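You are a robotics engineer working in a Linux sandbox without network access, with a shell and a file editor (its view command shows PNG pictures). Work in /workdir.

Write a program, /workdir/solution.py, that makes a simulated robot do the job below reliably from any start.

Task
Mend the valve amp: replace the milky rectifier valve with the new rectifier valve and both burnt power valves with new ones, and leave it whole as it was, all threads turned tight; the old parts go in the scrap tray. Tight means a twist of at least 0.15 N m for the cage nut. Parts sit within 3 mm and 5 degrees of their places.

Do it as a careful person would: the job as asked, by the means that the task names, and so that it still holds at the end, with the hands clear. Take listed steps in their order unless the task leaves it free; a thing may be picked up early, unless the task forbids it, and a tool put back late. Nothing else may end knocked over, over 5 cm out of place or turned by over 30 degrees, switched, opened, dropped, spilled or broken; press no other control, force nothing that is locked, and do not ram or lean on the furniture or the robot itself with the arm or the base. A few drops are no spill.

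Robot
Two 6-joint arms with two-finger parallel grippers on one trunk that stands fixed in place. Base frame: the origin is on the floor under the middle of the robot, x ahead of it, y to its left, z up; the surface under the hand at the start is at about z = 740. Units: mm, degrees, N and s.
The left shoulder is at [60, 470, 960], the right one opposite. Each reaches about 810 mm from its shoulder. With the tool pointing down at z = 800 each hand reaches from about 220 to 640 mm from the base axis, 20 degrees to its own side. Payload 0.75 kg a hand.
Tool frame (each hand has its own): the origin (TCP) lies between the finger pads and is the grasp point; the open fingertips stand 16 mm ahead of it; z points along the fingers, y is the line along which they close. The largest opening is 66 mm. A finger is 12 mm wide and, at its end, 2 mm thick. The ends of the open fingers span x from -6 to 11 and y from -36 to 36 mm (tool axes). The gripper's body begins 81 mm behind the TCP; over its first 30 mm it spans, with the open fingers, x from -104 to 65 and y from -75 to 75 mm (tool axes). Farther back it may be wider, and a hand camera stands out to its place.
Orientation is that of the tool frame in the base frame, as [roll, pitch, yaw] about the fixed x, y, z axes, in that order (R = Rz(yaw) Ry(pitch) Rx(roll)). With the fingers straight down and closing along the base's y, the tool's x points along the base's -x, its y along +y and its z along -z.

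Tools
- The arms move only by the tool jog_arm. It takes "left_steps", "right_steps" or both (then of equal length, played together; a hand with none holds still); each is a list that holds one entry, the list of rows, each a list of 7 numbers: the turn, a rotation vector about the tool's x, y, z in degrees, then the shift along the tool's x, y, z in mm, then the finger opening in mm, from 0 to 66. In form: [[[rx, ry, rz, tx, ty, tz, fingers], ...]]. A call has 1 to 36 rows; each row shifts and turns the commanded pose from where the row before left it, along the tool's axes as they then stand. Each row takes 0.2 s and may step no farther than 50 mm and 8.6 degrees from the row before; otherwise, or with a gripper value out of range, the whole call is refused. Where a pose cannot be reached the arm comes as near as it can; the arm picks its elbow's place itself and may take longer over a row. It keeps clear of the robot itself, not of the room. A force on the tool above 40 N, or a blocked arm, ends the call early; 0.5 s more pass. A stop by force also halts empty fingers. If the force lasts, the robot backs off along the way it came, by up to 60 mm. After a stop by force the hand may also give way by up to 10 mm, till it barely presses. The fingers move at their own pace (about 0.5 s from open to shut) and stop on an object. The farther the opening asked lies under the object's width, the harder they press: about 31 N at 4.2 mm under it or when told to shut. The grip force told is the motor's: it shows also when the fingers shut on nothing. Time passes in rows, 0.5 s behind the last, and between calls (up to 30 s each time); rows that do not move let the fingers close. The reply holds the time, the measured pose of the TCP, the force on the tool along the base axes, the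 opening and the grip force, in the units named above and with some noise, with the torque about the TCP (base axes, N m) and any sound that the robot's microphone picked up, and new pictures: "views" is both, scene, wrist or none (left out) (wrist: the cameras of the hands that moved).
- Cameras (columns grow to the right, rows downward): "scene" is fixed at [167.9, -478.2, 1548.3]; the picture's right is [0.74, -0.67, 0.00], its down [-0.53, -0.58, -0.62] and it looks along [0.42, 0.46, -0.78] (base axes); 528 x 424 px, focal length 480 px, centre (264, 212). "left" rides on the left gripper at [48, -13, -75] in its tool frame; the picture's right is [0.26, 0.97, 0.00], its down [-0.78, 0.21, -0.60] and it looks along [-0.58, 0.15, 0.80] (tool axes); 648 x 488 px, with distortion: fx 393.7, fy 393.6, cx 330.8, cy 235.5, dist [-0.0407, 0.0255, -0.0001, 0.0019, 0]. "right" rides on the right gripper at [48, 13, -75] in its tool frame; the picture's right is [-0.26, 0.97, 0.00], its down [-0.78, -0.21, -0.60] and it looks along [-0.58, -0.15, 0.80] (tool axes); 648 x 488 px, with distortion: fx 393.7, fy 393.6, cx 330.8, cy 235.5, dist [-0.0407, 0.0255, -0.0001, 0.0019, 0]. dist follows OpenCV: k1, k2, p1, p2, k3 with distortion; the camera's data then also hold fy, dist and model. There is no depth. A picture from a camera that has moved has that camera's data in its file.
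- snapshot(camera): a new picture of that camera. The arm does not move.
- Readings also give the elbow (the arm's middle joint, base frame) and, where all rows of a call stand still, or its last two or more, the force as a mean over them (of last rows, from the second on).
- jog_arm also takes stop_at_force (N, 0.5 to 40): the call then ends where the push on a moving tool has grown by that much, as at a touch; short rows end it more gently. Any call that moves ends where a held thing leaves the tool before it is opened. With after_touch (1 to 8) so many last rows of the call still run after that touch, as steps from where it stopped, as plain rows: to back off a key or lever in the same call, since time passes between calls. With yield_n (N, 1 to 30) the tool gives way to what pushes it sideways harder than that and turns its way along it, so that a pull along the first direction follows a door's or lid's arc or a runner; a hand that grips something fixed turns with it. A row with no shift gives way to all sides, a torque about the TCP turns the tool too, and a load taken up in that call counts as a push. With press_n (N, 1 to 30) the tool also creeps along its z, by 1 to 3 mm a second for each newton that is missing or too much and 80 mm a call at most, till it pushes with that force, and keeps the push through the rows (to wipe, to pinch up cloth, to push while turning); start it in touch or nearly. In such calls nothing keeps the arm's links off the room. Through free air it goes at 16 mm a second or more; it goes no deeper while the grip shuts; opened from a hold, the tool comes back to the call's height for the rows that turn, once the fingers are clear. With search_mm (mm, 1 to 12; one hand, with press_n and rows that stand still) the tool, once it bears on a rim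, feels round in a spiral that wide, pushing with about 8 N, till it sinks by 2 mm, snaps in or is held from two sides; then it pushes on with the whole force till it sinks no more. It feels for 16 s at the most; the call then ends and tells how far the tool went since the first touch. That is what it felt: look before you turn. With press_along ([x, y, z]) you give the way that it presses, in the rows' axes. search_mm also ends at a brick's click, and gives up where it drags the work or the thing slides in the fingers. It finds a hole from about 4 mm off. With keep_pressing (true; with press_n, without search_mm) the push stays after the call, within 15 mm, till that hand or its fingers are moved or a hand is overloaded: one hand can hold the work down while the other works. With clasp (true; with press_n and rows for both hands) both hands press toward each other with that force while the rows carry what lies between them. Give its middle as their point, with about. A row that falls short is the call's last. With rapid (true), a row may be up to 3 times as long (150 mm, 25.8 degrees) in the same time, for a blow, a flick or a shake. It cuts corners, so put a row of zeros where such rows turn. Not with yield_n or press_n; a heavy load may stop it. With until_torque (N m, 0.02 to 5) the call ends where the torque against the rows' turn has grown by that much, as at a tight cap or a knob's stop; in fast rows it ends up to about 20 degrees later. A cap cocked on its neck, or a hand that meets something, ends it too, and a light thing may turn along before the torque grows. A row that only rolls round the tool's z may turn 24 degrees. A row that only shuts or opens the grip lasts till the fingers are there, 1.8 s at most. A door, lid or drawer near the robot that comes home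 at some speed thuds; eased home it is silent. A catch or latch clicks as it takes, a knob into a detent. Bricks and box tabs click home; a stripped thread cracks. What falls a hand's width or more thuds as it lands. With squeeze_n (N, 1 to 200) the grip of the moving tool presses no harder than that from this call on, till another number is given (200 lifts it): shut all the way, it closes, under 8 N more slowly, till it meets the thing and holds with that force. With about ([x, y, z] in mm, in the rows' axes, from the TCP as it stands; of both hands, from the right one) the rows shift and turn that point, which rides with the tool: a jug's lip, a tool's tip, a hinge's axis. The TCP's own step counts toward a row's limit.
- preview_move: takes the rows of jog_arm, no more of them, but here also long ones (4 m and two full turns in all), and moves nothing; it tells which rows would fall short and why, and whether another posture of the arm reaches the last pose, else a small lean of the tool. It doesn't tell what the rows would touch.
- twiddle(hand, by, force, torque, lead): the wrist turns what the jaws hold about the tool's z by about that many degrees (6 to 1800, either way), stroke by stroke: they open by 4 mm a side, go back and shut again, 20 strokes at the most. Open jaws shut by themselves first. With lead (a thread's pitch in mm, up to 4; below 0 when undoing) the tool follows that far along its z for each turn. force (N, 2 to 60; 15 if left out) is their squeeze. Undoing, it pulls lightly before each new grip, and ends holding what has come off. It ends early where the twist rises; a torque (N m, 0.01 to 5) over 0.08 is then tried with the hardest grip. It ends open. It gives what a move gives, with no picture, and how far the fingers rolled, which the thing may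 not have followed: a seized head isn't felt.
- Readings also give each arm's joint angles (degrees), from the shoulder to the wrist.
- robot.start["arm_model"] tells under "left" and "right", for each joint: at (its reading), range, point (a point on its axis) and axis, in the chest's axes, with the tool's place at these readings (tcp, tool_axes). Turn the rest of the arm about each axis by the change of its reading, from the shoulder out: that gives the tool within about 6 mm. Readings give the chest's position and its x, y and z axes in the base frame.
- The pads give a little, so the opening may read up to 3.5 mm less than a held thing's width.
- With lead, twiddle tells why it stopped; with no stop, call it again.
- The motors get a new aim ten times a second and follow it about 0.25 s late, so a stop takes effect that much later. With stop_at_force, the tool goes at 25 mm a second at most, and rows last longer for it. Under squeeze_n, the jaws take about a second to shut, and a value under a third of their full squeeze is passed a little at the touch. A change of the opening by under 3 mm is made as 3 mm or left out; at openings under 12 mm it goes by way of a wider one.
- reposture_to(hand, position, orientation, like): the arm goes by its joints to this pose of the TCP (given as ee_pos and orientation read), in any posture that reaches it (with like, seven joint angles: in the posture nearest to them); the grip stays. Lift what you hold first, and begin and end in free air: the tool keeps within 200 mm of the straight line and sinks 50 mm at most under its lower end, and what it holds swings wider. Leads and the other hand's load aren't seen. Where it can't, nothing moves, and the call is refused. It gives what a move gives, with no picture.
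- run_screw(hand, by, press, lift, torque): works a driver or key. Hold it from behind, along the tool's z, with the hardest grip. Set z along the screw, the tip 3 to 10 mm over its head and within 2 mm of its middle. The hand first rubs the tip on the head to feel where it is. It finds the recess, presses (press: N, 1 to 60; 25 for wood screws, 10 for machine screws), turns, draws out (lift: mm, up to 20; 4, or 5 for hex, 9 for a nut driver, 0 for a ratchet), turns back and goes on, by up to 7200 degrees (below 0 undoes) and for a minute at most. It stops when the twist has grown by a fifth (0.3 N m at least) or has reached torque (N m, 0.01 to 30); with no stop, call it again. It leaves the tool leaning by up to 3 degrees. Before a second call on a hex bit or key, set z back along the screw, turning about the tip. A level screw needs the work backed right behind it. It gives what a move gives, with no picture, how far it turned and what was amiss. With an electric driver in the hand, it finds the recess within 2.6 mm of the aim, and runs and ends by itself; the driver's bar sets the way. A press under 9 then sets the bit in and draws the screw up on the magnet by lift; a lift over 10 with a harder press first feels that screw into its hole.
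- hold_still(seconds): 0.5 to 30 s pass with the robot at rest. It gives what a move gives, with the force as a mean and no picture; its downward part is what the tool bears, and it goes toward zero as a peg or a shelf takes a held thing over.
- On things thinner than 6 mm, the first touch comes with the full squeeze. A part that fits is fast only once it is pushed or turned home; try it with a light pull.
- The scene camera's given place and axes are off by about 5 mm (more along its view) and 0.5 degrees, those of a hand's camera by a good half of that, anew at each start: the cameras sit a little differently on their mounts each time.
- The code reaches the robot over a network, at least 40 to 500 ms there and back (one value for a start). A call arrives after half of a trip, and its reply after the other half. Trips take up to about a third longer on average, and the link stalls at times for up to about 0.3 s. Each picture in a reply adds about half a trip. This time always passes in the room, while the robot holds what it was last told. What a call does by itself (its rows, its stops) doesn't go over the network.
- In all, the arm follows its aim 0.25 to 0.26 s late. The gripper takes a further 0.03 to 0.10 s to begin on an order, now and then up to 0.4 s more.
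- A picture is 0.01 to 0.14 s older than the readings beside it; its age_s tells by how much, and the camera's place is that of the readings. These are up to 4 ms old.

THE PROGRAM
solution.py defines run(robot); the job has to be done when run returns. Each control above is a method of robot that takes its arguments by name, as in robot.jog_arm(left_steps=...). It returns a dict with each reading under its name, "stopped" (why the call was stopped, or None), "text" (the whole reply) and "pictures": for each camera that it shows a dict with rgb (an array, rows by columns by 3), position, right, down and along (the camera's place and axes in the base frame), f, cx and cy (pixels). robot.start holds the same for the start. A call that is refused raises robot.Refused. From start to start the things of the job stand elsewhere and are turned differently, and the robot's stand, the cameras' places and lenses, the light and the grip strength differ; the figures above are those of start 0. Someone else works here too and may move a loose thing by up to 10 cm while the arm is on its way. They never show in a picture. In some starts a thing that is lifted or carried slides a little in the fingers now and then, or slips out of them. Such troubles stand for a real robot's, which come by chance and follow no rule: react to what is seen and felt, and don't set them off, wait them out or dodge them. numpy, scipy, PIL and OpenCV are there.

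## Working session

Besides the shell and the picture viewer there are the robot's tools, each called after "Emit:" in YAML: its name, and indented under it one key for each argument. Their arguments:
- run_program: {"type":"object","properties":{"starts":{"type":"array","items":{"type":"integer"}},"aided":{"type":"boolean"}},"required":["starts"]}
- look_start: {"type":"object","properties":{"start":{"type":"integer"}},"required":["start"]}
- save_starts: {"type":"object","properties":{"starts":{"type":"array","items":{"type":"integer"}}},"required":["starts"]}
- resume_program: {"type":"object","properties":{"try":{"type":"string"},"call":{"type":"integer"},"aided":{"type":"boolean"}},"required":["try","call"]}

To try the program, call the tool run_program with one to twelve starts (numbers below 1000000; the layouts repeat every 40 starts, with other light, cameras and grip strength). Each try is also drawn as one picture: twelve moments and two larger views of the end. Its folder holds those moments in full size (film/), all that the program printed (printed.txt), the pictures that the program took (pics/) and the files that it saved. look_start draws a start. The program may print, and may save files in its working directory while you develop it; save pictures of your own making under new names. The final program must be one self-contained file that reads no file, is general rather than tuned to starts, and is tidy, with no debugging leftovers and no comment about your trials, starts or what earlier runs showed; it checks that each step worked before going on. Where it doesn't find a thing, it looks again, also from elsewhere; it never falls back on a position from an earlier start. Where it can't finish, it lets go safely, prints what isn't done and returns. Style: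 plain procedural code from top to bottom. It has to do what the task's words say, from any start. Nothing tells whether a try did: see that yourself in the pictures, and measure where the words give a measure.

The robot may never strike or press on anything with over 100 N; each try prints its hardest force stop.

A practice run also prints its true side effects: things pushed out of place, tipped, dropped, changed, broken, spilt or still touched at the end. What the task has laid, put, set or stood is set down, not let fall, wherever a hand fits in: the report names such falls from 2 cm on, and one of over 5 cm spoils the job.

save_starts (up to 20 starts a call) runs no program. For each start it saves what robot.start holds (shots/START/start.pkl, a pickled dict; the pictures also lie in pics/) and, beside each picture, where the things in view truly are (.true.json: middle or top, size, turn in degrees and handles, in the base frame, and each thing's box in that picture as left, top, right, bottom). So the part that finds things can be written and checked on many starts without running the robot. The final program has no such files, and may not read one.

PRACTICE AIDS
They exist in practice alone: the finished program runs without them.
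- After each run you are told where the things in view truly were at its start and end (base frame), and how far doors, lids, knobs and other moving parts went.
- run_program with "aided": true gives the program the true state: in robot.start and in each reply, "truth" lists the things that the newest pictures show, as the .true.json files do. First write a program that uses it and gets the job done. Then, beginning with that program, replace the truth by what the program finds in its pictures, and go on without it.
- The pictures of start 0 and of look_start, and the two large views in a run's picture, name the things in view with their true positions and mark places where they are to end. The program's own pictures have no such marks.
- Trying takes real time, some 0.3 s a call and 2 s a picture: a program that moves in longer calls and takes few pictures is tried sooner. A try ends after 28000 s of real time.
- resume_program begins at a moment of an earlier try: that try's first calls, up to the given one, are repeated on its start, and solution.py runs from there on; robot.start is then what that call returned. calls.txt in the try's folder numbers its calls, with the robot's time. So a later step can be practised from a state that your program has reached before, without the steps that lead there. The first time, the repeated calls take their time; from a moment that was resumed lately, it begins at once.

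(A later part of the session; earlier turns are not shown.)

```bash
cd /workdir; cat src/f_job.py; cat src/g_run.py
```

```text
# ---------------------------------------------------------------- handling things

SPOTS = [(x, y) for x in (-130, -180, -230) for y in range(-180, 181, 60)]        # on the table before the amp


def grip_at(height, way, tilt, back=0.0, roll=0.0):
    """A hand's pose, in a thing's axes, that has the pads on its upright axis or so far back from it."""
    return hand_pose(0, 0, height, way, tilt) @ turn(z=roll) @ inv(place(*PADS) @ place(z=back))


def width_at(thing, grip):
    return thing["widths"][np.abs(grip[:3, 1]).argmax()]


def opening_for(thing, grip):
    return min(width_at(thing, grip) + (10 if thing["parent"] is None and doubt_about(thing) is FALLEN else 16), 66)


def choose_grip(cell, arms, thing, pose, grips, goals, ample, enough=1.0):
    """Of these grips on a thing at this pose, the first that leaves the joints and the hand ample room, here and at
    its goals, or else the roomiest. A loose round thing may be spun for that. Gives (arm, spin, grip) or None."""
    def room(arm, spin, grip):
        hand = pose @ turn(z=spin) @ grip
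        if hand[2, 2] > -0.5 or abs(hand[2, 1]) > 0.5:
            return 0
        poses = [hand @ place(z=-70), hand @ place(z=-35), hand, up(hand, 35), *[goal @ grip for goal in goals]]
        least, but = ease(arm, *poses), [thing, other_arm(cell, arm)["hand"]]
        for gap, checked in ((opening_for(thing, grip), poses), (66, poses[:1])):
            least = min(least, 2 * clearance(cell, arm, checked, gap, but).min()) if least > enough else least
        return least

    spins = sorted(range(-165, 181, 15), key=abs) if thing["round"] and thing["parent"] is not thing["seat"]["parent"] else [0]
    best = None
    for choice in [(arm, spin, grip) for arm in arms for grip in grips for spin in spins]:
        if enough < ample and (found := room(*choice)) > enough:
            best, enough = choice, found
    return best


def way_to_grip(cell, thing):
    """One of a thing's usual grips with its own arm, or else any grip with any arm. Gives (arm, spin, grip) or None."""
    arms = thing["arm"], other_arm(cell, thing["arm"])
    return (choose_grip(cell, arms[:1], thing, world_pose(thing), thing["grips"], thing["goals"], 13)
            or choose_grip(cell, arms, thing, world_pose(thing), thing["other_grips"], (), 4))


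def approach(cell, arm, thing, grip):
    """Brings the open fingers around a thing, by sight. The grip only serves while the thing stays about where it was."""
    planned = world_pose(thing)

    def seen_grip():
        sight(cell, arm, thing)
        if norm(gap_between(planned, world_pose(thing))) > 12:
            raise Trouble(f"the {thing['name']} has moved")
        return world_pose(thing) @ grip

    park(cell, other_arm(cell, arm))
    travel(cell, arm, planned @ grip @ place(z=-70))
    near = seen_grip() @ place(z=-35)
    if clearance(cell, arm, [near], but=[thing])[0] < 5:
        set_grip(arm, opening_for(thing, grip))
    move(arm, near, within=3)
    goal = seen_grip()
    set_grip(arm, opening_for(thing, grip))
    move(arm, goal, pace=10, within=1.6)


def lift(arm, thing, grip, height, most):
    """Shuts the fingers on a thing and draws it up. Tells whether it rose by this height under `most` newtons."""
    set_grip(arm, 0)
    if abs(arm["gap"] + 1.6 - width_at(thing, grip)) > 4:
        raise Trouble(f"the fingers missed the {thing['name']}")
    in_hand = inv(where(arm)) @ world_pose(thing)
    in_hand[1, 3] -= carry(in_hand @ grip, PADS)[1]
    if not pull(arm, height, most):
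        return False
    thing.update(pose=in_hand, parent=arm["hand"], held=True)
    arm["load"] = thing
    arm["lag_doubt"][:, 0, 0] += 0.1
    move(arm, up(where(arm), 34 - height), pace=10)
    return True


def pick(cell, thing):
    """Has a hand lift a thing, by one of its usual grips or else in any way. Gives that hand."""
    for arm in cell["left"], cell["right"]:
        if arm["load"] is thing:
            return arm
    choice = way_to_grip(cell, thing)
    if choice is None:
        lose(cell, thing)
        raise Trouble(f"the {thing['name']} can't be reached")
    arm, spin, grip = choice
    thing["pose"] = thing["pose"] @ turn(z=spin)
    thing["well_held"] = arm is thing["arm"] and (among(grip, thing["grips"]) or among(thing, cell["old"]))
    approach(cell, arm, thing, grip)
    if not lift(arm, thing, grip, 14, thing["pull"]):
        raise Trouble(f"the {thing['name']} is held fast")
    return arm


def take(cell, thing):
    """Takes a thing up by a grip that serves for its job; if it lies badly for that, it is first moved and turned."""
    for _ in range(4):
        arm = pick(cell, thing)
        if thing["well_held"]:
            return
        put_down(cell, arm)
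    raise Trouble(f"the {thing['name']} can't be turned the right way")


def let_go(arm, parent, slack):
    """Opens the fingers by so much; the load stays on its new parent."""
    if arm["load"] is not None:
        attach(arm["load"], parent)
    arm["load"] = None
    arm["lag_doubt"][:, 0, 0] += 0.1
    set_grip(arm, min(arm["gap"] + slack, 66))


def release(arm, parent=None):
    """Lets go and backs away."""
    let_go(arm, parent, 16)
    ends = [up(where(arm) @ place(z=-back), rise) for back, rise in ((45, 25), (0, 50), (45, 0), (0, 0))]
    move(arm, max(ends, key=lambda end: ease(arm, end) > 0), pace=12)
    set_grip(arm, 66)


def put_down(cell, arm):
    """Sets the load on a free spot of the table: the right way up, and within reach of its best grips, if the hand can."""
    thing = arm["load"]

    def on_table(hand):
        return up(hand, TABLE - carry(hand @ thing["pose"], corners_of(thing))[:, 2].min())

    def awry(tilt):
        hand = on_table(hand_pose(0, 0, 0, 0, tilt))
        if min(carry(hand, shape["points"])[:, 2].min() for shape in arm["hand"]["parts"][:4]) < TABLE + 7:
            return np.inf
        return min(abs(lean(hand @ thing["pose"]) - abs(rest)) + 15 * rank for rank, rest in enumerate(thing["tilts"]))

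    def goal(spot, way):
        return on_table(cell["amp"]["pose"] @ hand_pose(*spot, 0, way, tilt))

    def best_place():
        for grips, goals in (thing["grips"], thing["goals"]), (thing["other_grips"][:2], ()), (thing["other_grips"][2:18], ()):
            for each in free:
                if choose_grip(cell, [thing["arm"]], thing, goal(*each) @ thing["pose"], grips, goals, 4.1, 4):
                    return each
        return free[0]

    look(cell, [arm], [(thing, IN_HAND)])
    tilt = min(range(-80, 81), key=awry)
    spots = sorted(SPOTS, key=lambda spot: norm(np.subtract(spot, thing["spot"])))
    free = [(spot, way) for spot in spots for way in sorted(range(-150, 181, 30), key=lambda way: abs(way - 90))
            if ease(arm, goal(spot, way), up(goal(spot, way), 60)) > 6
            and clearance(cell, arm, [up(goal(spot, way), 13)])[0] > 11]
    if not free:
        raise Trouble(f"there is no room for the {thing['name']}")
    spot, way = best_place()
    travel(cell, arm, up(goal(spot, way), 40))
    look(cell, [arm], [(thing, IN_HAND)])
    move(arm, up(goal(spot, way), 12), within=4)
    lower(arm, goal(spot, way))
    release(arm)
    settle(cell, thing)
    sight(cell, arm, thing)
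    settle(cell, thing)


def mate(cell, arms, home, depth):
    """Lines the first arm's load up over its home on the amp, by sight, and feels it onto what guides it there.
    `depth` is how far above its home it first touches. Gives the hand's pose that has it home."""
    arm, thing = arms[0], arms[0]["load"]

    def goal(height, x=0.0, y=0.0):
        return place(x, y, height) @ cell["amp"]["pose"] @ home @ inv(thing["pose"])

    def foot():
        return thing["pose"][:3, 3]

    move(arm, goal(depth + 14), pace=10, within=3, point=foot())
    seen = look(cell, arms, [(thing, IN_HAND)])
    for x, y in ((0, 0), (0, -1.2), (-1.2, 0), (0, 1.2), (1.2, 0)):
        for _ in range(4):
            move(arm, goal(depth + 5, x, y), pace=10, within=1, point=foot())
            if look(cell, arms, [(thing, IN_HAND)]):
                seen = True
                if norm(miss_of(arm, goal(depth + 5, x, y), foot())[:2]) < 1.2:
                    break
        if not seen:
            raise Trouble(f"the {thing['name']} can't be seen in the fingers")
        ring = [(x + 1.5 * np.cos(angle), y + 1.5 * np.sin(angle)) for angle in np.radians(range(0, 541, 30))]
        for wiggle in [], [], ring:
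            push(arm, [goal(depth - 2, *spot) for spot in ((x, y), *wiggle, (x, y))], -3, foot())
            if miss_of(arm, goal(depth), foot())[2] < -2.5:
                return goal(0)
    raise Trouble(f"the {thing['name']} didn't go on")


def check_home(cell, arms, thing, home, spread):
    """Looks whether a thing that was let go sits at its home on the amp."""
    thing["pose"] = home.copy()
    seen = look(cell, arms, [(thing, spread)])
    x, y, z = (thing["pose"] - home)[:3, 3]
    if not (seen and np.hypot(x, y) < 3 and -4 < z < 2 and lean(thing["pose"]) < 3.5):
        lose(cell, thing)
        raise Trouble(f"the {thing['name']} isn't down in its place")


# ---------------------------------------------------------------- the steps of the job

NUT_GRIP = hand_pose(0, 0, 13.5, 90, 15) @ place(-2, 0, -10)
HALF_STROKE = np.array([0, 0, 0, 0, 0, 30])
NUT_HOME, CAGE_HOME = place(0, STUD, DECK + 3), place(z=DECK)
THREAD = 6.0                      # how high the nut rises on the stud before it comes free, at 1 mm a turn


def loose_thing(name, arm, pose, parts, parent=None, round=False, tilts=(0,), yaws=range(-90, 90, 8), **more):
    """A thing that an arm looks after. It rests at these yaws and tilts, the right one first; with a parent, it is in its seat.
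    One that is handled also has: its widths along its axes, its usual grips, the goals that those must reach,
    other grips, the pull that it may take, and the spot where it is best put down."""
    seat = None if parent is None else body(pose, parent=parent)
    return body(pose, parts, parent, name=name, arm=arm, seat=seat, round=round, tilts=tilts, yaws=yaws, **more)


def valve_thing(name, arm, pose, parent, kind, grips, goals=()):
    height, width = kind["height"], kind["glass"] + kind["base"]
    others = [grip_at(at, 0, side * tilt, back) for back in (0, 4) for at in (height - 32, height - 18, 22)
              for tilt in (90, 70, 110, 50, 130, 35, 145) for side in (1, -1)]
    return loose_thing(name, arm, pose, valve_shape(kind, name == "new valve"), parent, True, (93, -93, 0), kind=kind,
                       widths=(width, width), grips=[grip_at(height - 26, *grip) for grip in grips],
                       goals=goals, other_grips=others, pull=32, spot=(-130, 0))


def nut_grips(askew):
    """Grips for a nut in any stance, across its rim or else on its faces, and so many degrees askew."""
    tilts = [side * tilt for tilt in (48, 138, 25, 65, 115, 160, 0, 90, 180) for side in (1, -1)]
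    return ([grip_at(12 if abs(tilt) <= 90 else 8, 0, tilt, 2.5, askew) for tilt in tilts]
            + [grip_at(9, 0, 90, back, roll + askew) for back in (0, 4) for roll in (90, -90)])


def list_things(cell, amp):
    """Notes the things of the job; the tray and the holder are as yet only guessed, to the amp's left and right."""
    left, right = cell["left"], cell["right"]
    tray = loose_thing("scrap tray", left, amp["pose"] @ place(0, 300), tray_shape(), yaws=range(-45, 45, 5))
    holder = loose_thing("valve holder", right, amp["pose"] @ place(-20, -250), holder_shape())
    across = [grip_at(114, way, tilt) for tilt in (0, 20, -20, 40, -40) for way in (90, -90)]
    along = [grip_at(111, way, side * tilt) for tilt in (50, 60, 70, 78) for side in (1, -1) for way in (0, 180)]
    cage = loose_thing("cage", right, CAGE_HOME, cage_shape(), amp, False, (0, 90, -90), widths=(15, 60),
                       grips=[grip_at(114, 90, tilt) for tilt in (40, 44, 48)],
                       goals=[amp["pose"] @ up(CAGE_HOME, height) for height in (0, 115)],
                       other_grips=across + along, pull=15, spot=(-230, 0))
    nut = loose_thing("nut", right, NUT_HOME, nut_shape(), amp, True, (0, 90, -90, 180), range(-90, 90, 20),
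                      widths=(24, 24, 18), grips=[NUT_GRIP], goals=(),
                      other_grips=nut_grips(0) + nut_grips(22) + nut_grips(-22), pull=15, spot=(-130, -60))
    old, new = [], []
    for y, x, kind in zip(SOCKETS, SLOTS, KINDS):
        home = place(0, y, SEATED)
        way = bearing(left, carry(amp["pose"], home[:3, 3])) - heading(amp["pose"])
        old.append(valve_thing("old valve", left, home @ turn(z=way), amp, kind, [(0, tilt) for tilt in range(42, 55, 2)]))
        new.append(valve_thing("new valve", right, place(x, 0, 4), holder, kind,
                               [(way, tilt) for way in (66, 24, 45) for tilt in (30, 24, 36, 18, 12, 48, 54)],
                               [amp["pose"] @ up(home, height) for height in (0, 60)]))
    cell.update(amp=amp, tray=tray, holder=holder, cage=cage, nut=nut, old=old, new=new)
    cell["things"] += [amp, tray, holder, cage, nut, *old, *new]


def survey(cell):
    """Finds the amp with both hands, then the scrap tray and the holder of new valves."""
    arms = cell["right"], cell["left"]
    if "amp" not in cell:
        hands, (one, two) = zip(*[find_amp(cell, arm) for arm in arms])
        amp = body(shifted(one, gap_between(one, two) / 2), amp_shape(), name="amp")
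        for arm, hand in zip(arms, hands):
            set_joints(arm, camera_pose(arm["picture"]) @ inv(arm["told_mount"]))
            arm["hand"]["pose"] = amp["pose"] @ hand
            learn_warp(arm)
            pause(arm)
        list_things(cell, amp)
    find(cell, cell["tray"])
    find(cell, cell["holder"])


def twirl(arm, nut, way, rounds, torque):
    """Turns the nut by rounds of three strokes of the wrist, an eighth of a turn each; way 1 tightens.
    The hand ends open. Tells whether the nut resisted with this torque."""
    pose = world_pose(nut["parent"]) @ place(0, STUD, nut["pose"][2, 3]) @ NUT_GRIP
    move(arm, pose, within=1.5)
    aim, half = aim_for(arm, joints_for(arm, pose)), HALF_STROKE * way
    regrip = [(aim - half, 33), (aim - half, 33), (aim - half, 0)]
    stroke = [(aim + half, 0), (aim + half, 0), (aim + half, 33)]
    for _ in range(rounds):
        play(arm, regrip, rest=0)
        if abs(arm["gap"] + 1.6 - nut["widths"][0]) > 5:
            raise Trouble("the fingers missed the nut")
        if play(arm, (stroke + regrip) * 2 + stroke, rest=0, until_torque=torque):
            set_grip(arm, 33)
            return True
        nut["pose"][2, 3] = np.clip(nut["pose"][2, 3] - way * 3 / 8, NUT_HOME[2, 3], NUT_HOME[2, 3] + THREAD)
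    play(arm, [(aim, 33)])
    return False


def lift_nut(arm, nut):
    """Tries to lift the nut right after an undoing half stroke, since a fresh grip can turn it back into its thread."""
    aim = aim_for(arm, arm["joints"])
    play(arm, [(aim + HALF_STROKE, 33), (aim + HALF_STROKE, 33), (aim + HALF_STROKE, 0), (aim, 0)])
    if lift(arm, nut, NUT_GRIP, 5, 9):
        return True
    set_grip(arm, 33)
    return False


def take_nut_off(cell):
    right, nut = cell["right"], cell["nut"]
    if nut["parent"] is cell["amp"]:
        approach(cell, right, nut, NUT_GRIP)
        for count in range(12):
            twirl(right, nut, -1, 3, 1.5)
            if count >= 5 and lift_nut(right, nut):
                break
        else:
            raise Trouble("the nut doesn't come off")
    set_nut_aside(cell, DECK + 1.5)


def set_nut_aside(cell, level):
    """Moves the nut to the table if it is in a hand, or has fallen onto something above this level."""
    nut = cell["nut"]
    if nut["held"] or carry(world_pose(nut), corners_of(nut))[:, 2].min() > TABLE + level:
        put_down(cell, pick(cell, nut))


def take_cage_off(cell):
    amp, cage = cell["amp"], cell["cage"]
    arm = pick(cell, cage)
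    for height in (45, 110):
        over = amp["pose"] @ up(CAGE_HOME, height)
        x, y, z = (over - world_pose(cage))[:3, 3]
        if np.hypot(x, y) < 20 and z > 0:
            move(arm, over @ inv(cage["pose"]), pace=10, within=4)
    put_down(cell, arm)


def scrap_valve(cell, number):
    left, tray, valve = cell["left"], cell["tray"], cell["old"][number]

    def in_tray():
        return np.abs(carry(inv(tray["pose"]) @ world_pose(valve), middle_of(valve))).max() < 65

    def lay():
        tilt = min(range(-40, 41), key=lambda tilt: abs(lean(hand_pose(0, 0, 0, 0, tilt) @ valve["pose"]) - 93))
        pose = hand_pose(0, 0, 0, 180 if tilt < 0 else 0, tilt)
        middle, base = carry(pose @ valve["pose"], [middle_of(valve), (0, 0, 12)])
        return tray["pose"] @ place(-middle[0], 38 * (1 - number) - middle[1], 4 + valve["kind"]["base"] - base[2]) @ pose

    if not valve["held"] and in_tray() and way_to_grip(cell, valve) is None:
        return
    take(cell, valve)
    travel(cell, left, up(lay(), 70))
    if not look(cell, [left], [(tray, ON_TABLE), (valve, IN_HAND)]):
        lose(cell, tray)
        raise Trouble("the scrap tray isn't where it was")
    move(left, up(lay(), 40), up(lay(), 14), pace=15, within=3)
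    lower(left, lay())
    let_go(left, None, 9)
    move(left, up(where(left), 60), pace=15)
    set_grip(left, 66)
    move(left, up(where(left), 50))
    if not look(cell, [left], [(valve, (8, 8, 4, 8, 8, 0)), (tray, ON_TABLE)]):
        find(cell, valve)
    if not in_tray():
        raise Trouble("an old valve isn't in the scrap tray")


def fit_valve(cell, number):
    left, right, amp, valve = cell["left"], cell["right"], cell["amp"], cell["new"][number]
    home = place(0, SOCKETS[number], SEATED)
    take(cell, valve)
    travel(cell, right, amp["pose"] @ up(home, 40) @ inv(valve["pose"]))
    travel(cell, left, facing(left, carry(amp["pose"] @ home, (0, 0, 25)), -50, 15, 280))
    goal = mate(cell, [right, left], home, 12)
    right["heard"] = ""
    for force in range(6, 43, 4):
        push(right, [goal], -force)
        if "snap" in right["heard"] or right["force"][2] > 30:
            break
    release(right, amp)
    check_home(cell, [right, left], valve, home, (1, 1, 3, 2, 2, 0))


def put_cage_on(cell):
    left, right, amp, cage = cell["left"], cell["right"], cell["amp"], cell["cage"]
    take(cell, cage)
    travel(cell, right, amp["pose"] @ up(CAGE_HOME, 112) @ inv(cage["pose"]))
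    travel(cell, left, facing(left, carry(amp["pose"], (0, 50, 110)), -35, 15, 330))
    for height in (105, 60):
        look(cell, [right, left], [(cage, IN_HAND)])
        move(right, amp["pose"] @ up(CAGE_HOME, height) @ inv(cage["pose"]), pace=10, within=2.5)
    lower(right, mate(cell, [right, left], CAGE_HOME, 14))
    release(right, amp)
    check_home(cell, [right, left], cage, CAGE_HOME, (2, 2, 3, 2, 2, 1))


def put_nut_on(cell):
    right, amp, nut = cell["right"], cell["amp"], cell["nut"]
    take(cell, nut)
    travel(cell, right, amp["pose"] @ up(NUT_HOME, 40) @ inv(nut["pose"]))
    push(right, [up(mate(cell, [right], NUT_HOME, 12.5), THREAD - 1)], -3)
    release(right, amp)
    check_home(cell, [right], nut, up(NUT_HOME, THREAD), (1.5, 1.5, 2, 1, 1, 0))


def tighten_nut(cell):
    """Runs the nut down till it is seen to be down and resists more twist than the job asks for, three times over."""
    right, nut = cell["right"], cell["nut"]
    if nut["parent"] is not cell["amp"]:
        put_nut_on(cell)
    approach(cell, right, nut, NUT_GRIP)
    for _ in range(10):
        firm = all(twirl(right, nut, 1, rounds, 0.2) for rounds in (3, 1, 1))
        nut["pose"] = place(0, STUD, nut["pose"][2, 3])
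        look(cell, [right], [(nut, (0, 0, 1.5, 0, 0, 0))])
        if firm and nut["pose"][2, 3] < NUT_HOME[2, 3] + THREAD / 2:
            return release(right)
    raise Trouble("the nut doesn't come tight")


STEPS = [("find the amp, the scrap tray and the new valves", survey),
         ("take the cage nut off", take_nut_off),
         ("take the cage off", take_cage_off),
         ("clear the amp's top", set_nut_aside, 8),
         ("scrap the milky rectifier valve", scrap_valve, 0),
         ("scrap the first burnt power valve", scrap_valve, 1),
         ("scrap the second burnt power valve", scrap_valve, 2),
         ("fit the new rectifier valve", fit_valve, 0),
         ("fit the first new power valve", fit_valve, 1),
         ("fit the second new power valve", fit_valve, 2),
         ("put the cage back", put_cage_on),
         ("put the cage nut back", put_nut_on),
         ("turn the cage nut tight", tighten_nut)]


# ---------------------------------------------------------------- the job as a whole

def recover(cell):
    """After trouble: frees the hands from the work, and finds what is lost."""
    for arm in cell["left"], cell["right"]:
        pause(arm)
        if arm["joints"][2] < LIMITS[0, 2] + 2:
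            draw_in(arm)
        load = arm["load"]
        if load is not None and arm["gap"] > 5:
            pull(arm, 20, 12)
        elif arm["gap"] < 60 or where(arm)[2, 3] < TABLE + 220:
            if load is not None:
                lose(cell, load)
            release(arm)
    if cell["lost"] is not None:
        find(cell, cell["lost"])


def attempt(robot, cell, step, *arguments):
    """Does a step, beginning it anew after trouble. Tells whether it worked."""
    for count in range(7):
        try:
            if count:
                recover(cell)
            step(cell, *arguments)
            return True
        except (Trouble, robot.Refused) as trouble:
            print(f"Trouble: {trouble}.")
    return False


def withdraw(cell, arm):
    """Sets down what a hand still holds, and takes the hand away from the work."""
    cell["lost"] = None
    if arm["load"] is not None:
        put_down(cell, arm)
    park(cell, arm)


def run(robot):
    left, right = new_arm(robot, "left"), new_arm(robot, "right")
    cell = dict(left=left, right=right, lost=None, things=[left["hand"], right["hand"], body(np.eye(4), stand_shape())])
    for number, (_, *step) in enumerate(STEPS):
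        if not attempt(robot, cell, *step):
            print("Not done:", "; ".join(text for text, *_ in STEPS[number:]) + ".")
            break
    else:
        print("The amp is mended.")
    for arm in sorted((left, right), key=lambda arm: arm["load"] is not None):
        attempt(robot, cell, withdraw, arm)
```

```bash
cd /workdir; diff -r bak/src_ctx13 src; cat build.sh; cat /tmp/two.sh; cat dev/sol_belief.py
```

```text
diff -r bak/src_ctx13/f_job.py src/f_job.py
50c50,58
<     """Brings the open fingers around a thing, by sight."""
---
>     """Brings the open fingers around a thing, by sight. The grip only serves while the thing stays about where it was."""
>     planned = world_pose(thing)
> 
>     def seen_grip():
>         sight(cell, arm, thing)
>         if norm(gap_between(planned, world_pose(thing))) > 12:
>             raise Trouble(f"the {thing['name']} has moved")
>         return world_pose(thing) @ grip
> 
52,54c60,62
<     travel(cell, arm, world_pose(thing) @ grip @ place(z=-70))
<     sight(cell, arm, thing)
<     if clearance(cell, arm, [world_pose(thing) @ grip @ place(z=-35)], but=[thing])[0] < 5:
---
>     travel(cell, arm, planned @ grip @ place(z=-70))
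>     near = seen_grip() @ place(z=-35)
>     if clearance(cell, arm, [near], but=[thing])[0] < 5:
56,57c64,65
<     move(arm, world_pose(thing) @ grip @ place(z=-35), within=3)
<     sight(cell, arm, thing)
---
>     move(arm, near, within=3)
>     goal = seen_grip()
59c67
<     move(arm, world_pose(thing) @ grip, pace=10, within=1.6)
---
>     move(arm, goal, pace=10, within=1.6)
419c427
<         if firm and nut["pose"][2, 3] < NUT_HOME[2, 3] + 1.8:
---
>         if firm and nut["pose"][2, 3] < NUT_HOME[2, 3] + THREAD / 2:
#!/bin/sh
cd /workdir; cat src/*.py > dev/main.py
export OMP_NUM_THREADS=1 OPENBLAS_NUM_THREADS=1; f=$1; shift; (timeout 570 python3 $f 0 2 "$@" > /tmp/s0.txt 2>&1 &  timeout 570 python3 $f 1 2 "$@" > /tmp/s1.txt 2>&1; wait); cat /tmp/s0.txt /tmp/s1.txt | sort -k2,2
import sys; sys.path.insert(0,'/workdir/dev')
import hook, numpy as np
import main as m
def run(robot):
    rng=np.random.default_rng(int(robot.start['pictures']['left']['rgb'].sum())%100000)
    plan={(m.scrap_valve,int(rng.integers(3))):'tray',(m.fit_valve,int(rng.integers(3))):'holder',(m.put_cage_on,):'cage',(m.put_nut_on,):'nut'}
    _att=m.attempt
    def attempt(robot,cell,step,*a):
        name=plan.pop((step,*a),None) if step is not m.withdraw else None
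        if name:
            t=cell[name]; old=t['pose']
            for _ in range(200):
                r,an,yaw=rng.uniform(20,90),rng.uniform(0,6.3),rng.uniform(-15,15)
                t['pose']=m.place(r*np.cos(an),r*np.sin(an))@old@m.turn(z=yaw)
                p=m.carry(t['pose'],m.corners_of(t)); q=m.carry(m.inv(cell['amp']['pose']),p)
                if name=='tray' and q[:,1].min()<165: continue
                if name=='holder' and q[:,1].max()>-165: continue
                if name in('cage','nut') and q[:,0].max()>-85: continue
                if name=='tray' and t['pose'][0,3]>570: continue
                if name=='tray' or m.way_to_grip(cell,t if name!='holder' else cell['new'][a[0]]): break
            hook.say('BELIEF',name,(t['pose']-old)[:2,3],round(yaw))
        return _att(robot,cell,step,*a)
    m.attempt=attempt
    m.run(hook.Robot(robot))
```

```bash
cd /workdir; cat src/a_geom.py src/b_shapes.py; cat src/d_arm.py
```

```text
import cv2
import numpy as np
from scipy.spatial import ConvexHull
from scipy.spatial.transform import Rotation

# ---------------------------------------------------------------- poses (4 x 4, mm and degrees)

inv = np.linalg.inv
norm = np.linalg.norm


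def place(x=0.0, y=0.0, z=0.0):
    pose = np.eye(4)
    pose[:3, 3] = x, y, z
    return pose


def turn(x=0.0, y=0.0, z=0.0):
    """The pose of a rotation vector."""
    pose = np.eye(4)
    pose[:3, :3] = cv2.Rodrigues(np.radians([x, y, z], dtype=float))[0]
    return pose


def rotvec(matrix):
    return Rotation.from_matrix(matrix[:3, :3]).as_rotvec(degrees=True)


def shifted(pose, step):
    """The pose shifted and turned by six numbers in its own axes."""
    return pose @ place(*step[:3]) @ turn(*step[3:])


def carry(pose, points):
    return np.asarray(points, float) @ pose[:3, :3].T + pose[:3, 3]


def heading(pose):
    """The turn about the vertical, told by the y axis, which stays level in things that lie on their side."""
    return np.degrees(np.arctan2(-pose[0, 1], pose[1, 1]))


def lean(pose):
    return np.degrees(np.arccos(np.clip(pose[2, 2], -1, 1)))


def upright(x, y, z, yaw=0.0):
    return place(x, y, z) @ turn(z=yaw)


def up(pose, height):
    return place(z=height) @ pose


def gap_between(one, two):
    """The second pose in the axes of the first: shift and rotation vector."""
    relative = inv(one) @ two
    return np.concatenate([relative[:3, 3], rotvec(relative)])


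def hand_pose(x, y, z, way=0.0, tilt=0.0):
    """Fingers down, then tilted so that they point toward the compass direction `way`."""
    return upright(x, y, z, way) @ turn(y=180 - tilt)


# ---------------------------------------------------------------- shapes: things are sets of convex parts

def part(points, look=None, fallen=None, opaque=True, solid=True, plain=False, nearest=20.0):
    """A convex part. `look` tells how it differs from its surroundings in (light, red, yellow), and `fallen` tells
    that where it differs for a thing that isn't upright. (0, 0, 0) accepts any contrast; an empty look has no outline.
    A plain part is a background against which other things stand out. From under `nearest` mm, a part isn't looked for."""
    points = np.asarray(points, float)
    hull = ConvexHull(points)
    planes = hull.equations
    one, corner = np.divmod(np.arange(hull.neighbors.size), 3)
    two = hull.neighbors.ravel()
    crease = (one < two) & (norm(planes[one] - planes[two], axis=1) > 1e-6)
    one, two, corner = one[crease], two[crease], corner[crease]
    ends = np.stack([hull.simplices[one, (corner + 1) % 3], hull.simplices[one, (corner + 2) % 3]], 1)
    return dict(points=points, ends=ends, one=planes[one], two=planes[two], planes=np.unique(planes.round(6), axis=0),
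                looks=(look, look if fallen is None else fallen), opaque=opaque, solid=solid, plain=plain, nearest=nearest)


def box(xs, ys, zs, rounding=0.0):
    """The corner points of a box, which may have rounded edges."""
    signs = np.array([(i, j, k) for i in (-1, 1) for j in (-1, 1) for k in (-1, 1)])
    spans = np.array([xs, ys, zs], float)
    middle, half = spans.mean(1), np.ptp(spans, axis=1) / 2
    if not rounding:
        return middle + signs * half
    ways = np.array([(i, j, k) for i in (0, 1) for j in (0, 1) for k in (0, 1)][1:], float)
    ways /= norm(ways, axis=1)[:, None]
    return (middle + signs[:, None] * (half - rounding + rounding * ways)).reshape(-1, 3)


def turned(profile, x=0.0, y=0.0, sides=32):
    """The points of an upright round body, from its (height, radius) pairs."""
    angles = np.arange(sides) * 2 * np.pi / sides
    return np.array([(x + r * np.cos(a), y + r * np.sin(a), z) for z, r in profile for a in angles])


def dome(top, radius, height):
    return [(top - height + height * np.sin(a), radius * np.cos(a)) for a in np.radians([0, 18, 36, 54, 72, 85])]


# ---------------------------------------------------------------- the things of the job and the hands

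TABLE = 740.0
DECK = 54.0                       # the amp's top, over the table
SOCKETS = (57.0, 0.0, -57.0)      # along the amp, from its middle; the first takes the rectifier
SEATED = 56.0                     # a valve's foot in its socket, over the table
STUD = -124.0                     # along the amp; the cage's other tab sits on a pin opposite
SLOTS = (64.0, 0.0, -64.0)        # along the holder; the first holds the rectifier
RECTIFIER = dict(height=90.5, glass=16.1, base=17.4, mica=13.9)
POWER = dict(height=82.0, glass=14.2, base=15.8, mica=12.4)
KINDS = (RECTIFIER, POWER, POWER)

ANY, DARK, PALE, LIGHTER, DARKER = (0, 0, 0), (-1, -1, -1), (1, -2, 0), (1, 0, 0), (-1, 0, 0)
RED, BRASS, YELLOW, GREY = (0, 3, 0), (0, 0, 4), (0, -2, 3), (-0.5, -2, -3)


def rod(low, high, radius, look=None, x=0.0, y=0.0, **more):
    return part(turned([(low, radius), (high, radius)], x, y), look, **more)


def disc(z, radius, look, x=0.0, y=0.0, **more):
    return rod(z - 0.1, z, radius, look, x, y, opaque=False, **more)


def amp_shape():
    """Origin on the table under the middle socket; x points away from the front panel."""
    shell = np.concatenate([box((x, 135.3), (-150, 150), (z, DECK), 2) for x, z in ((-43, 8.3), (-44, 49))])
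    parts = [part(box((-44, 135.3), (-150, 150), (8.3, DECK), 2), plain=True),
             part(shell, RED, opaque=False),
             part(box((-43.8, -43.7), (-148.6, 148.6), (9.6, 52.8)), (1, -2, 1), opaque=False),
             part(box((-66, -44), (-126, -110), (18, 34)), opaque=False),
             part(box((86.7, 116.9), (64.3, 137.7), (DECK, 120.1), 1), DARK),
             part(box((87, 117), (-138.2, -72.3), (DECK, 109.1), 1), DARK),
             part(box((74.6, 129.4), (72, 130), (55.2, 111.8), 5.8), DARK),
             part(box((74.6, 129.4), (-130.2, -80.7), (55.2, 100.6), 5.8), DARK),
             rod(DECK, 68, 3, y=-STUD), rod(DECK, 69.5, 2.8, (0, -2, 0), y=STUD)]
    for y, z, radius in ((32, 105, 15.1), (-8.2, 101, 12.1), (-44.4, 101, 12.1)):
        parts += [rod(DECK, z, radius, None, 104.2, y), disc(z, radius, PALE, 104.2, y)]
    for y in (-40, 10, 60):
        parts.append(part(carry(place(0, y, 26.1) @ turn(y=-90), turned([(44, 10.6), (58, 8.5)])), (-1, 0, -1)))
    for y in SOCKETS:
        parts += [rod(DECK, 68.1, 16, PALE, y=y), disc(68.1, 4, DARKER, y=y)]
    return parts


def cage_shape():
    """Origin in the middle of its underside."""
    parts = [part(box((-28.5, 28.5), (-87.5, 87.5), (0, 99)), fallen=PALE),
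             part(box((-6.7, 6.7), (-30, 30), (100, 120), 3), DARK),
             part(box((-29.1, 29.1), (-88.1, 88.1), (100.1, 100.2)), ANY, opaque=False)]
    for side in (-1, 1):
        parts += [part(box((-12, 12), (80 * side, 135 * side), (2.8, 2.9)), PALE), disc(2.9, 3.3, DARKER, y=side * STUD)]
    return parts


def nut_shape():
    """Origin in the middle of its underside."""
    faces = [disc(z + 0.05, radius - 0.2, ANY) for z, radius in ((0, 8), (6, 12), (18, 12))]
    return [rod(0, 6, 8, BRASS), rod(6, 18, 12, BRASS), disc(0.05, 3.1, DARKER), disc(18.05, 3.1, ANY, fallen=DARKER), *faces]


def valve_shape(kind, new):
    """Origin at the foot of its spigot."""
    height, glass, base, mica = kind.values()
    cap = dome(height, glass, 11)
    bulb = turned([(28, glass)] + cap)
    parts = [rod(0, 12, 4, solid=False), rod(12, 33, base, ANY if kind is RECTIFIER else DARK, fallen=ANY)]
    if not new:
        return parts + [part(bulb, PALE) if kind is RECTIFIER else part(bulb, DARK, ANY)]
    return parts + [part(bulb, opaque=False), part(turned(cap), ANY, ()), rod(39.7, 40.2, mica, LIGHTER, fallen=ANY),
                    rod(height - 19, height - 18.5, mica, fallen=ANY), rod(40.4, height - 19, 7.3, DARKER, fallen=()),
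                    rod(30, height - 8, 9, fallen=GREY, opaque=False, nearest=280)]


def holder_shape():
    return [part(box((-93.8, 93.8), (-27.8, 27.8), (0, 16.2)), ANY, plain=True)]


def tray_shape():
    corners = [turned([(0, 11.7), (28.5, 11.7)], x, y, 16) for x in (-63.4, 63.4) for y in (-63.4, 63.4)]
    walls = [part(carry(turn(z=yaw), box((71, 75), (-75, 75), (0, 28.5))), opaque=False) for yaw in (0, 90, 180, 270)]
    return [part(np.concatenate(corners), YELLOW, opaque=False, solid=False),
            part(box((-72, 72), (-72, 72), (0, 4)), plain=True), *walls]


def stand_shape():
    return [part(box((-200, 170), (-600, 600), (TABLE, 835)), opaque=False)]


def hand_shape(gap, look=None):
    """In the tool's axes; only the fingers' ends can have a look."""
    parts = [part(box((-35, 17), (-75, 75), (-105, -81))), part(box((-35, 25), (-25, 25), (-220, -105))),
             part(box((-104, -50), (-22, 22), (-140, -92))), part(box((42, 66), (-26, 26), (-120, -68)), opaque=False)]
    for side in (-1, 1):
        def piece(*levels):
            return [(x, side * (gap / 2 + y), z) for z, xs, ys in levels for x in xs for y in ys]
        waist = (-30.65, (-17.4, 18.6), (4.3, 20.9))
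        parts += [part(piece((16.3, (-1.2, 8.8), (0, 1.75)), waist), look),
                  part(piece((-30, *waist[1:]), (-47, (-28, 28), (5.5, 26)), (-81, (-20, 20), (6, 26))))]
    return parts


# ---------------------------------------------------------------- the arms: geometry, true poses, moves

UPPER_ARM, FOREARM, WRIST = np.hypot(300, 60), 300.0, 200.0
LIMITS = np.array([[-170, -100, 22, -170, 8, -170], [170, 68, 170, 170, 120, 170]])
FRICTION = np.array([0.15, 1.1, 0.3, 0.05, 0.15, 0.1])       # degrees by which a joint trails its aim
STIFFNESS = np.array([2.75, 4.5, 6.3, 1.0, 2.6, 1.0])        # N m for each degree
WARP_DOUBT = np.array([3.5] * 6 + [12, 12, 4] + [1.2] * 3 + [0.3] * 3)
PADS = (3.5, 0, 8)                                           # the point of the tool at which things are gripped


class Trouble(Exception):
    """A step didn't work."""


def forward(arm, joints):
    """The tool's pose as it is read at these six joint angles."""
    waist, shoulder, elbow, twist, pitch, roll = joints
    return (upright(60, 470 * arm["side"], 960, waist) @ turn(y=shoulder) @ place(60, 0, 300) @ turn(y=elbow)
            @ upright(0, 0, FOREARM, twist) @ turn(y=pitch) @ upright(0, 0, WRIST, roll))


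def backward(arm, pose):
    """The joint angles at which the tool reads this pose."""
    x, y, z = pose[:3, 3] - WRIST * pose[:3, 2] - (60, 470 * arm["side"], 960)
    span = min(norm((x, y, z)), UPPER_ARM + FOREARM - 1e-6)
    waist, slope = np.degrees([np.arctan2(y, x), np.arctan2(np.hypot(x, y), z)])
    upper, lower = (np.degrees(np.arccos((a * a + span * span - b * b) / (2 * a * span)))
                    for a, b in ((UPPER_ARM, FOREARM), (FOREARM, UPPER_ARM)))
    shoulder = slope - upper - np.degrees(np.arctan2(60, 300))
    wrist = inv(turn(z=waist) @ turn(y=slope + lower)) @ pose
    return np.array([waist, shoulder, slope + lower - shoulder,
                     *Rotation.from_matrix(wrist[:3, :3]).as_euler("ZYZ", degrees=True)])


def true_pose(arm, joints, warp=None):
    """Where the tool truly is. The warp holds six joint offsets, a shift of the arm and a local rest."""
    warp = arm["warp"] if warp is None else warp
    return shifted(place(*warp[6:9]) @ forward(arm, joints + warp[:6]), warp[9:])


def joints_for(arm, pose):
    warp = arm["warp"]
    return backward(arm, place(*-warp[6:9]) @ pose @ inv(shifted(np.eye(4), warp[9:]))) - warp[:6]


def ease(arm, *poses):
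    """How many degrees the joints stay from their limits at these poses."""
    joints = np.array([joints_for(arm, pose) for pose in poses])
    return min((joints - LIMITS[0]).min(), (LIMITS[1] - joints).min())


def slopes_by(function, values):
    here = function(values)
    return np.array([gap_between(here, function(values + 0.01 * axis)) / 0.01 for axis in np.eye(len(values))]).T


def new_arm(robot, name):
    arm = dict(robot=robot, name=name, side=1 if name == "left" else -1, grip=66.0, gap=None, load=None, heard="",
               hand=body(np.eye(4)), warp=np.zeros(15), doubt=np.diag(WARP_DOUBT ** 2), learned=None,
               lag=np.stack([np.zeros(6), FRICTION], 1), lag_doubt=np.zeros((6, 2, 2)))
    arm["lag_doubt"][:, 0, 0], arm["lag_doubt"][:, 1, 1] = 0.3, (0.3 * FRICTION) ** 2
    note(arm, robot.start)
    arm["aim"] = forward(arm, arm["joints"])
    arm["told_mount"] = inv(arm["aim"]) @ camera_pose(robot.start["pictures"][name])
    arm["camera"] = body(arm["told_mount"], parent=arm["hand"])
    return arm


def set_joints(arm, read_pose):
    arm["joints"] = backward(arm, read_pose)
    arm["hand"]["pose"], arm["hand"]["step"] = true_pose(arm, arm["joints"]), np.zeros(6)


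def note(arm, reply):
    """Takes the arm's readings from a reply."""
    name = arm["name"]
    pose = place(*reply[name + "_ee_pos"])
    pose[:3, :3] = Rotation.from_euler("xyz", reply[name + "_orientation"], degrees=True).as_matrix()
    set_joints(arm, pose)
    if arm["gap"] != reply[name + "_finger_gap"]:
        arm["gap"] = reply[name + "_finger_gap"]
        arm["hand"]["parts"] = hand_shape(arm["gap"])
    arm["force"] = np.array(reply.get(name + "_mean force", reply[name + "_wrist_force"]))
    arm["heard"] += str(reply.get("heard", ""))


def pause(arm):
    note(arm, arm["robot"].hold_still(seconds=0.5))


def where(arm):
    return world_pose(arm["hand"])


def aim_anew(arm):
    """Takes the arm to be aimed at where it is, when its aim isn't known any more."""
    arm["aim"] = forward(arm, arm["joints"])
    arm["lag_doubt"][:, 0, 0] += 0.3


def play(arm, steps, rest=2, **options):
    """Plays (aimed joint angles, finger opening) steps. Tells whether they ended at a torque that was asked for."""
    rows, aim = [], arm["aim"]
    for joints, grip in steps:
        goal = forward(arm, joints)
        step = gap_between(aim, goal)
        most = 23.0 if norm(step[:5]) < 1e-6 else 8.4
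        for left in range(int(max(norm(step[:3]) / 48, norm(step[3:]) / most)) + 1, 0, -1):
            step = gap_between(aim, goal) / left
            aim = shifted(aim, step)
            rows.append(([*step[3:], *step[:3], grip], aim))
    rows += [([0, 0, 0, 0, 0, 0, rows[-1][0][6]], aim)] * rest
    for first in range(0, len(rows), 36):
        chunk = rows[first:first + 36]
        order = {arm["name"] + "_steps": [[[float(value) for value in row] for row, _ in chunk]]}
        reply = arm["robot"].jog_arm(**order, views="none", **options)
        note(arm, reply)
        arm["aim"], arm["grip"] = chunk[-1][1], chunk[-1][0][6]
        if reply["stopped"] or "out of reach" in reply["text"]:
            aim_anew(arm)
            if "torque grew" in str(reply["stopped"]):
                return True
            raise Trouble(f"the {arm['name']} arm was stopped: {reply['stopped'] or 'out of reach'}")
    if arm["load"] is not None and arm["gap"] < 5:
        raise Trouble(f"the {arm['load']['name']} slipped out")
    return False


def aim_for(arm, joints, way=0.0):
    """What to aim at for the soft joints to end at these angles, each coming the given way."""
    return joints + arm["lag"][:, 0] + arm["lag"][:, 1] * way


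def learn_lag(arm, aim, way, moved):
    """Updates each joint's sag and friction from how far it trails its aim after a free move."""
    for joint in np.flatnonzero(way):
        doubt, slope = arm["lag_doubt"][joint], np.array([1, way[joint]])
        doubt[0, 0] += 0.004 + 0.003 * min(abs(moved[joint]), 30)
        gain = doubt @ slope / (slope @ doubt @ slope + 0.03)
        arm["lag"][joint] += gain * (aim[joint] - arm["joints"][joint] - slope @ arm["lag"][joint])
        doubt -= np.outer(gain, slope @ doubt)


def straight(arm, start, poses, pace):
    """The joint angles that take the true tool in straight lines through the poses, `pace` mm apart."""
    path = []
    for goal in poses:
        shift, spin = goal[:3, 3] - start[:3, 3], rotvec(inv(start) @ goal)
        count = int(max(norm(shift) / pace, norm(spin) / min(pace, 7.0))) + 1
        path += [joints_for(arm, place(*share * shift) @ start @ turn(*share * spin))
                 for share in np.arange(1, count + 1) / count]
        start = goal
    return path


def lead(arm, path):
    """The steps that lead the joints along a path, ahead of their friction, and the way each goes at last."""
    steps, before, way = [], arm["joints"], np.zeros(6)
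    for joints in path:
        if (joints < LIMITS[0]).any() or (joints > LIMITS[1]).any():
            raise Trouble(f"the {arm['name']} arm can't reach its place")
        moves = np.abs(joints - before) > 0.04
        way, before = np.where(moves, np.sign(joints - before), way), np.where(moves, joints, before)
        steps.append((aim_for(arm, joints, way), arm["grip"]))
    return steps, way


def follow(arm, path):
    """Follows a path, and leaves the joints resting in the middle of their friction. Tells whether the hand is free."""
    (steps, way), before = lead(arm, path), arm["joints"]
    play(arm, steps + steps[-1:] * 3 + [(aim_for(arm, path[-1]), arm["grip"])], rest=1)
    free = arm["force"][2] < 5.5 and norm(arm["force"]) < 14
    if norm(gap_between(true_pose(arm, path[-1]), where(arm))[:3]) > 25:
        if free:
            aim_anew(arm)
        raise Trouble(f"the {arm['name']} arm didn't get to its place")
    if free:
        learn_lag(arm, steps[-1][0], way, arm["joints"] - before)
    return free


def miss_of(arm, pose, point=PADS):
    """How far a point of the tool is off its place at this pose, in base axes."""
    return carry(where(arm), point) - carry(pose, point)


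def move(arm, *poses, pace=20.0, within=np.inf, point=PADS):
    """Moves in straight lines, and corrects till a point of the tool is within so much of its goal
    (twice that in height) or the hand touches something."""
    for _ in range(6):
        free, poses = follow(arm, straight(arm, where(arm), poses, pace)), poses[-1:]
        askew = norm(gap_between(poses[0], where(arm))[3:])
        if not free or max(norm(miss_of(arm, poses[0], point) * (1, 1, 0.5)), askew) < within:
            break


def set_grip(arm, opening):
    aim = aim_for(arm, arm["joints"])
    play(arm, [(aim, arm["grip"]), (aim, opening)])


def draw_in(arm):
    """Takes a stretched arm a little toward its shoulder, since no path can begin out of its reach."""
    inward = (60, 470 * arm["side"], 960) - where(arm)[:3, 3]
    play(arm, [(joints_for(arm, place(*15 * inward / norm(inward)) @ where(arm)), arm["grip"])])


def push(arm, poses, force, point=PADS):
    """Leads the tool along poses at which something holds it back, so that it bears on that with an upward force."""
    path = [joints_for(arm, pose) for pose in poses]
    slopes = slopes_by(lambda joints: true_pose(arm, joints) @ place(*point), path[0])[:3]
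    give = np.degrees(slopes.T @ poses[0][2, :3] * force) / 1000 / STIFFNESS
    aims = [aim_for(arm, joints + give, np.clip((joints + give - before) / 0.2, -1, 1))
            for before, joints in zip([arm["joints"]] + path, path)]
    ramp = list(np.linspace(backward(arm, arm["aim"]), aims[0], 5)[1:])
    play(arm, [(aim, arm["grip"]) for aim in ramp + aims[1:]], rest=3)


def pull(arm, height, most):
    """Draws straight up, harder and harder. Tells whether the hand rose by this height under `most` newtons."""
    start, force, rise = where(arm), 3.0, 0.0
    while -arm["force"][2] < most and force < 2 * most + 10:
        force += 3
        push(arm, [up(start, rise)], force)
        risen = where(arm)[2, 3] - start[2, 3]
        if risen > height:
            return True
        force, rise = force - min(max(risen - rise, 0), 3), max(risen, rise)
    return False


def lower(arm, pose, most=15.0):
    """Lowers the hand toward and past the pose at which it should touch down, till it does."""
    for depth in np.arange(0, most + 1, 3.0):
        goal = up(pose, -depth)
        play(arm, lead(arm, straight(arm, where(arm), [goal], 5.0))[0], rest=3)
        if where(arm)[2, 3] > goal[2, 3] + 2 and arm["force"][2] > 2.5:
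            return
    raise Trouble(f"the {arm['name']} hand found nothing to set its load on")


def surface(parts):
    """Points spread over convex parts."""
    points = []
    for shape in parts:
        corners = shape["points"][::len(shape["points"]) // 17 * 2 + 1]
        one, two = np.triu_indices(len(corners), 1)
        points += [corners] + [corners[one] + share * (corners[two] - corners[one]) for share in (0.2, 0.4, 0.6, 0.8)]
    return np.concatenate(points)


def clearance(cell, arm, poses, gap=None, but=()):
    """For each pose, how far the hand and its load, or else the empty hand with this opening, would stay from
    the table and all else that is known, up to 30 mm."""
    load = arm["load"] if gap is None else None
    points = surface(hand_shape(arm["gap"] if gap is None else gap))
    if load is not None:
        points = np.concatenate([points, carry(load["pose"], surface(load["parts"]))])
    points = np.stack([carry(pose, points) for pose in poses])
    distances = np.minimum(points[..., 2] - TABLE, 30.0)
    for thing in cell["things"]:
        if not among(thing, (arm["hand"], load, *but)):
            there = carry(inv(world_pose(thing)), points)
            for shape in filter(lambda shape: shape["solid"], thing["parts"]):
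                near = ((there > shape["points"].min(0) - 30) & (there < shape["points"].max(0) + 30)).all(-1)
                planes = shape["planes"]
                distances[near] = np.minimum(distances[near], (there[near] @ planes[:, :3].T + planes[:, 3]).max(1))
    return distances.min(1)


def among(thing, things):
    return any(thing is other for other in things)


def travel(cell, arm, goal):
    """Goes to a pose by the lowest way that is clear: up, over by the joints, and down."""
    start, best = where(arm), (-np.inf, None)
    room = min(18.0, *clearance(cell, arm, [start, goal]) - 2)
    top, rises = max(start[2, 3], goal[2, 3]), (0, 30, 60, 100, 150, 210)
    heights = [(top + one, top + two) for one in rises for two in rises]
    for one, two in [(start[2, 3], goal[2, 3])] + sorted(heights, key=lambda pair: (max(pair), -min(pair))):
        ends = up(start, one - start[2, 3]), up(goal, two - goal[2, 3])
        one, two = (joints_for(arm, pose).clip(*LIMITS) for pose in ends)
        over = list(np.linspace(one, two, int(np.abs((two - one) * (1.5, 1.5, 1.2, 1, 1, 1)).max() / 6) + 2))
        path = np.clip(straight(arm, start, ends[:1], 30) + over + straight(arm, ends[1], [goal], 30), *LIMITS)
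        checks = [true_pose(arm, joints) for a, b in zip(path, path[1:]) for joints in (a, (a + b) / 2)]
        best = max(best, (clearance(cell, arm, checks).min(), path), key=lambda way: way[0])
        if best[0] > room:
            break
    if best[0] < min(room, 8.0):
        raise Trouble(f"the {arm['name']} arm finds no clear way")
    follow(arm, best[1])
```

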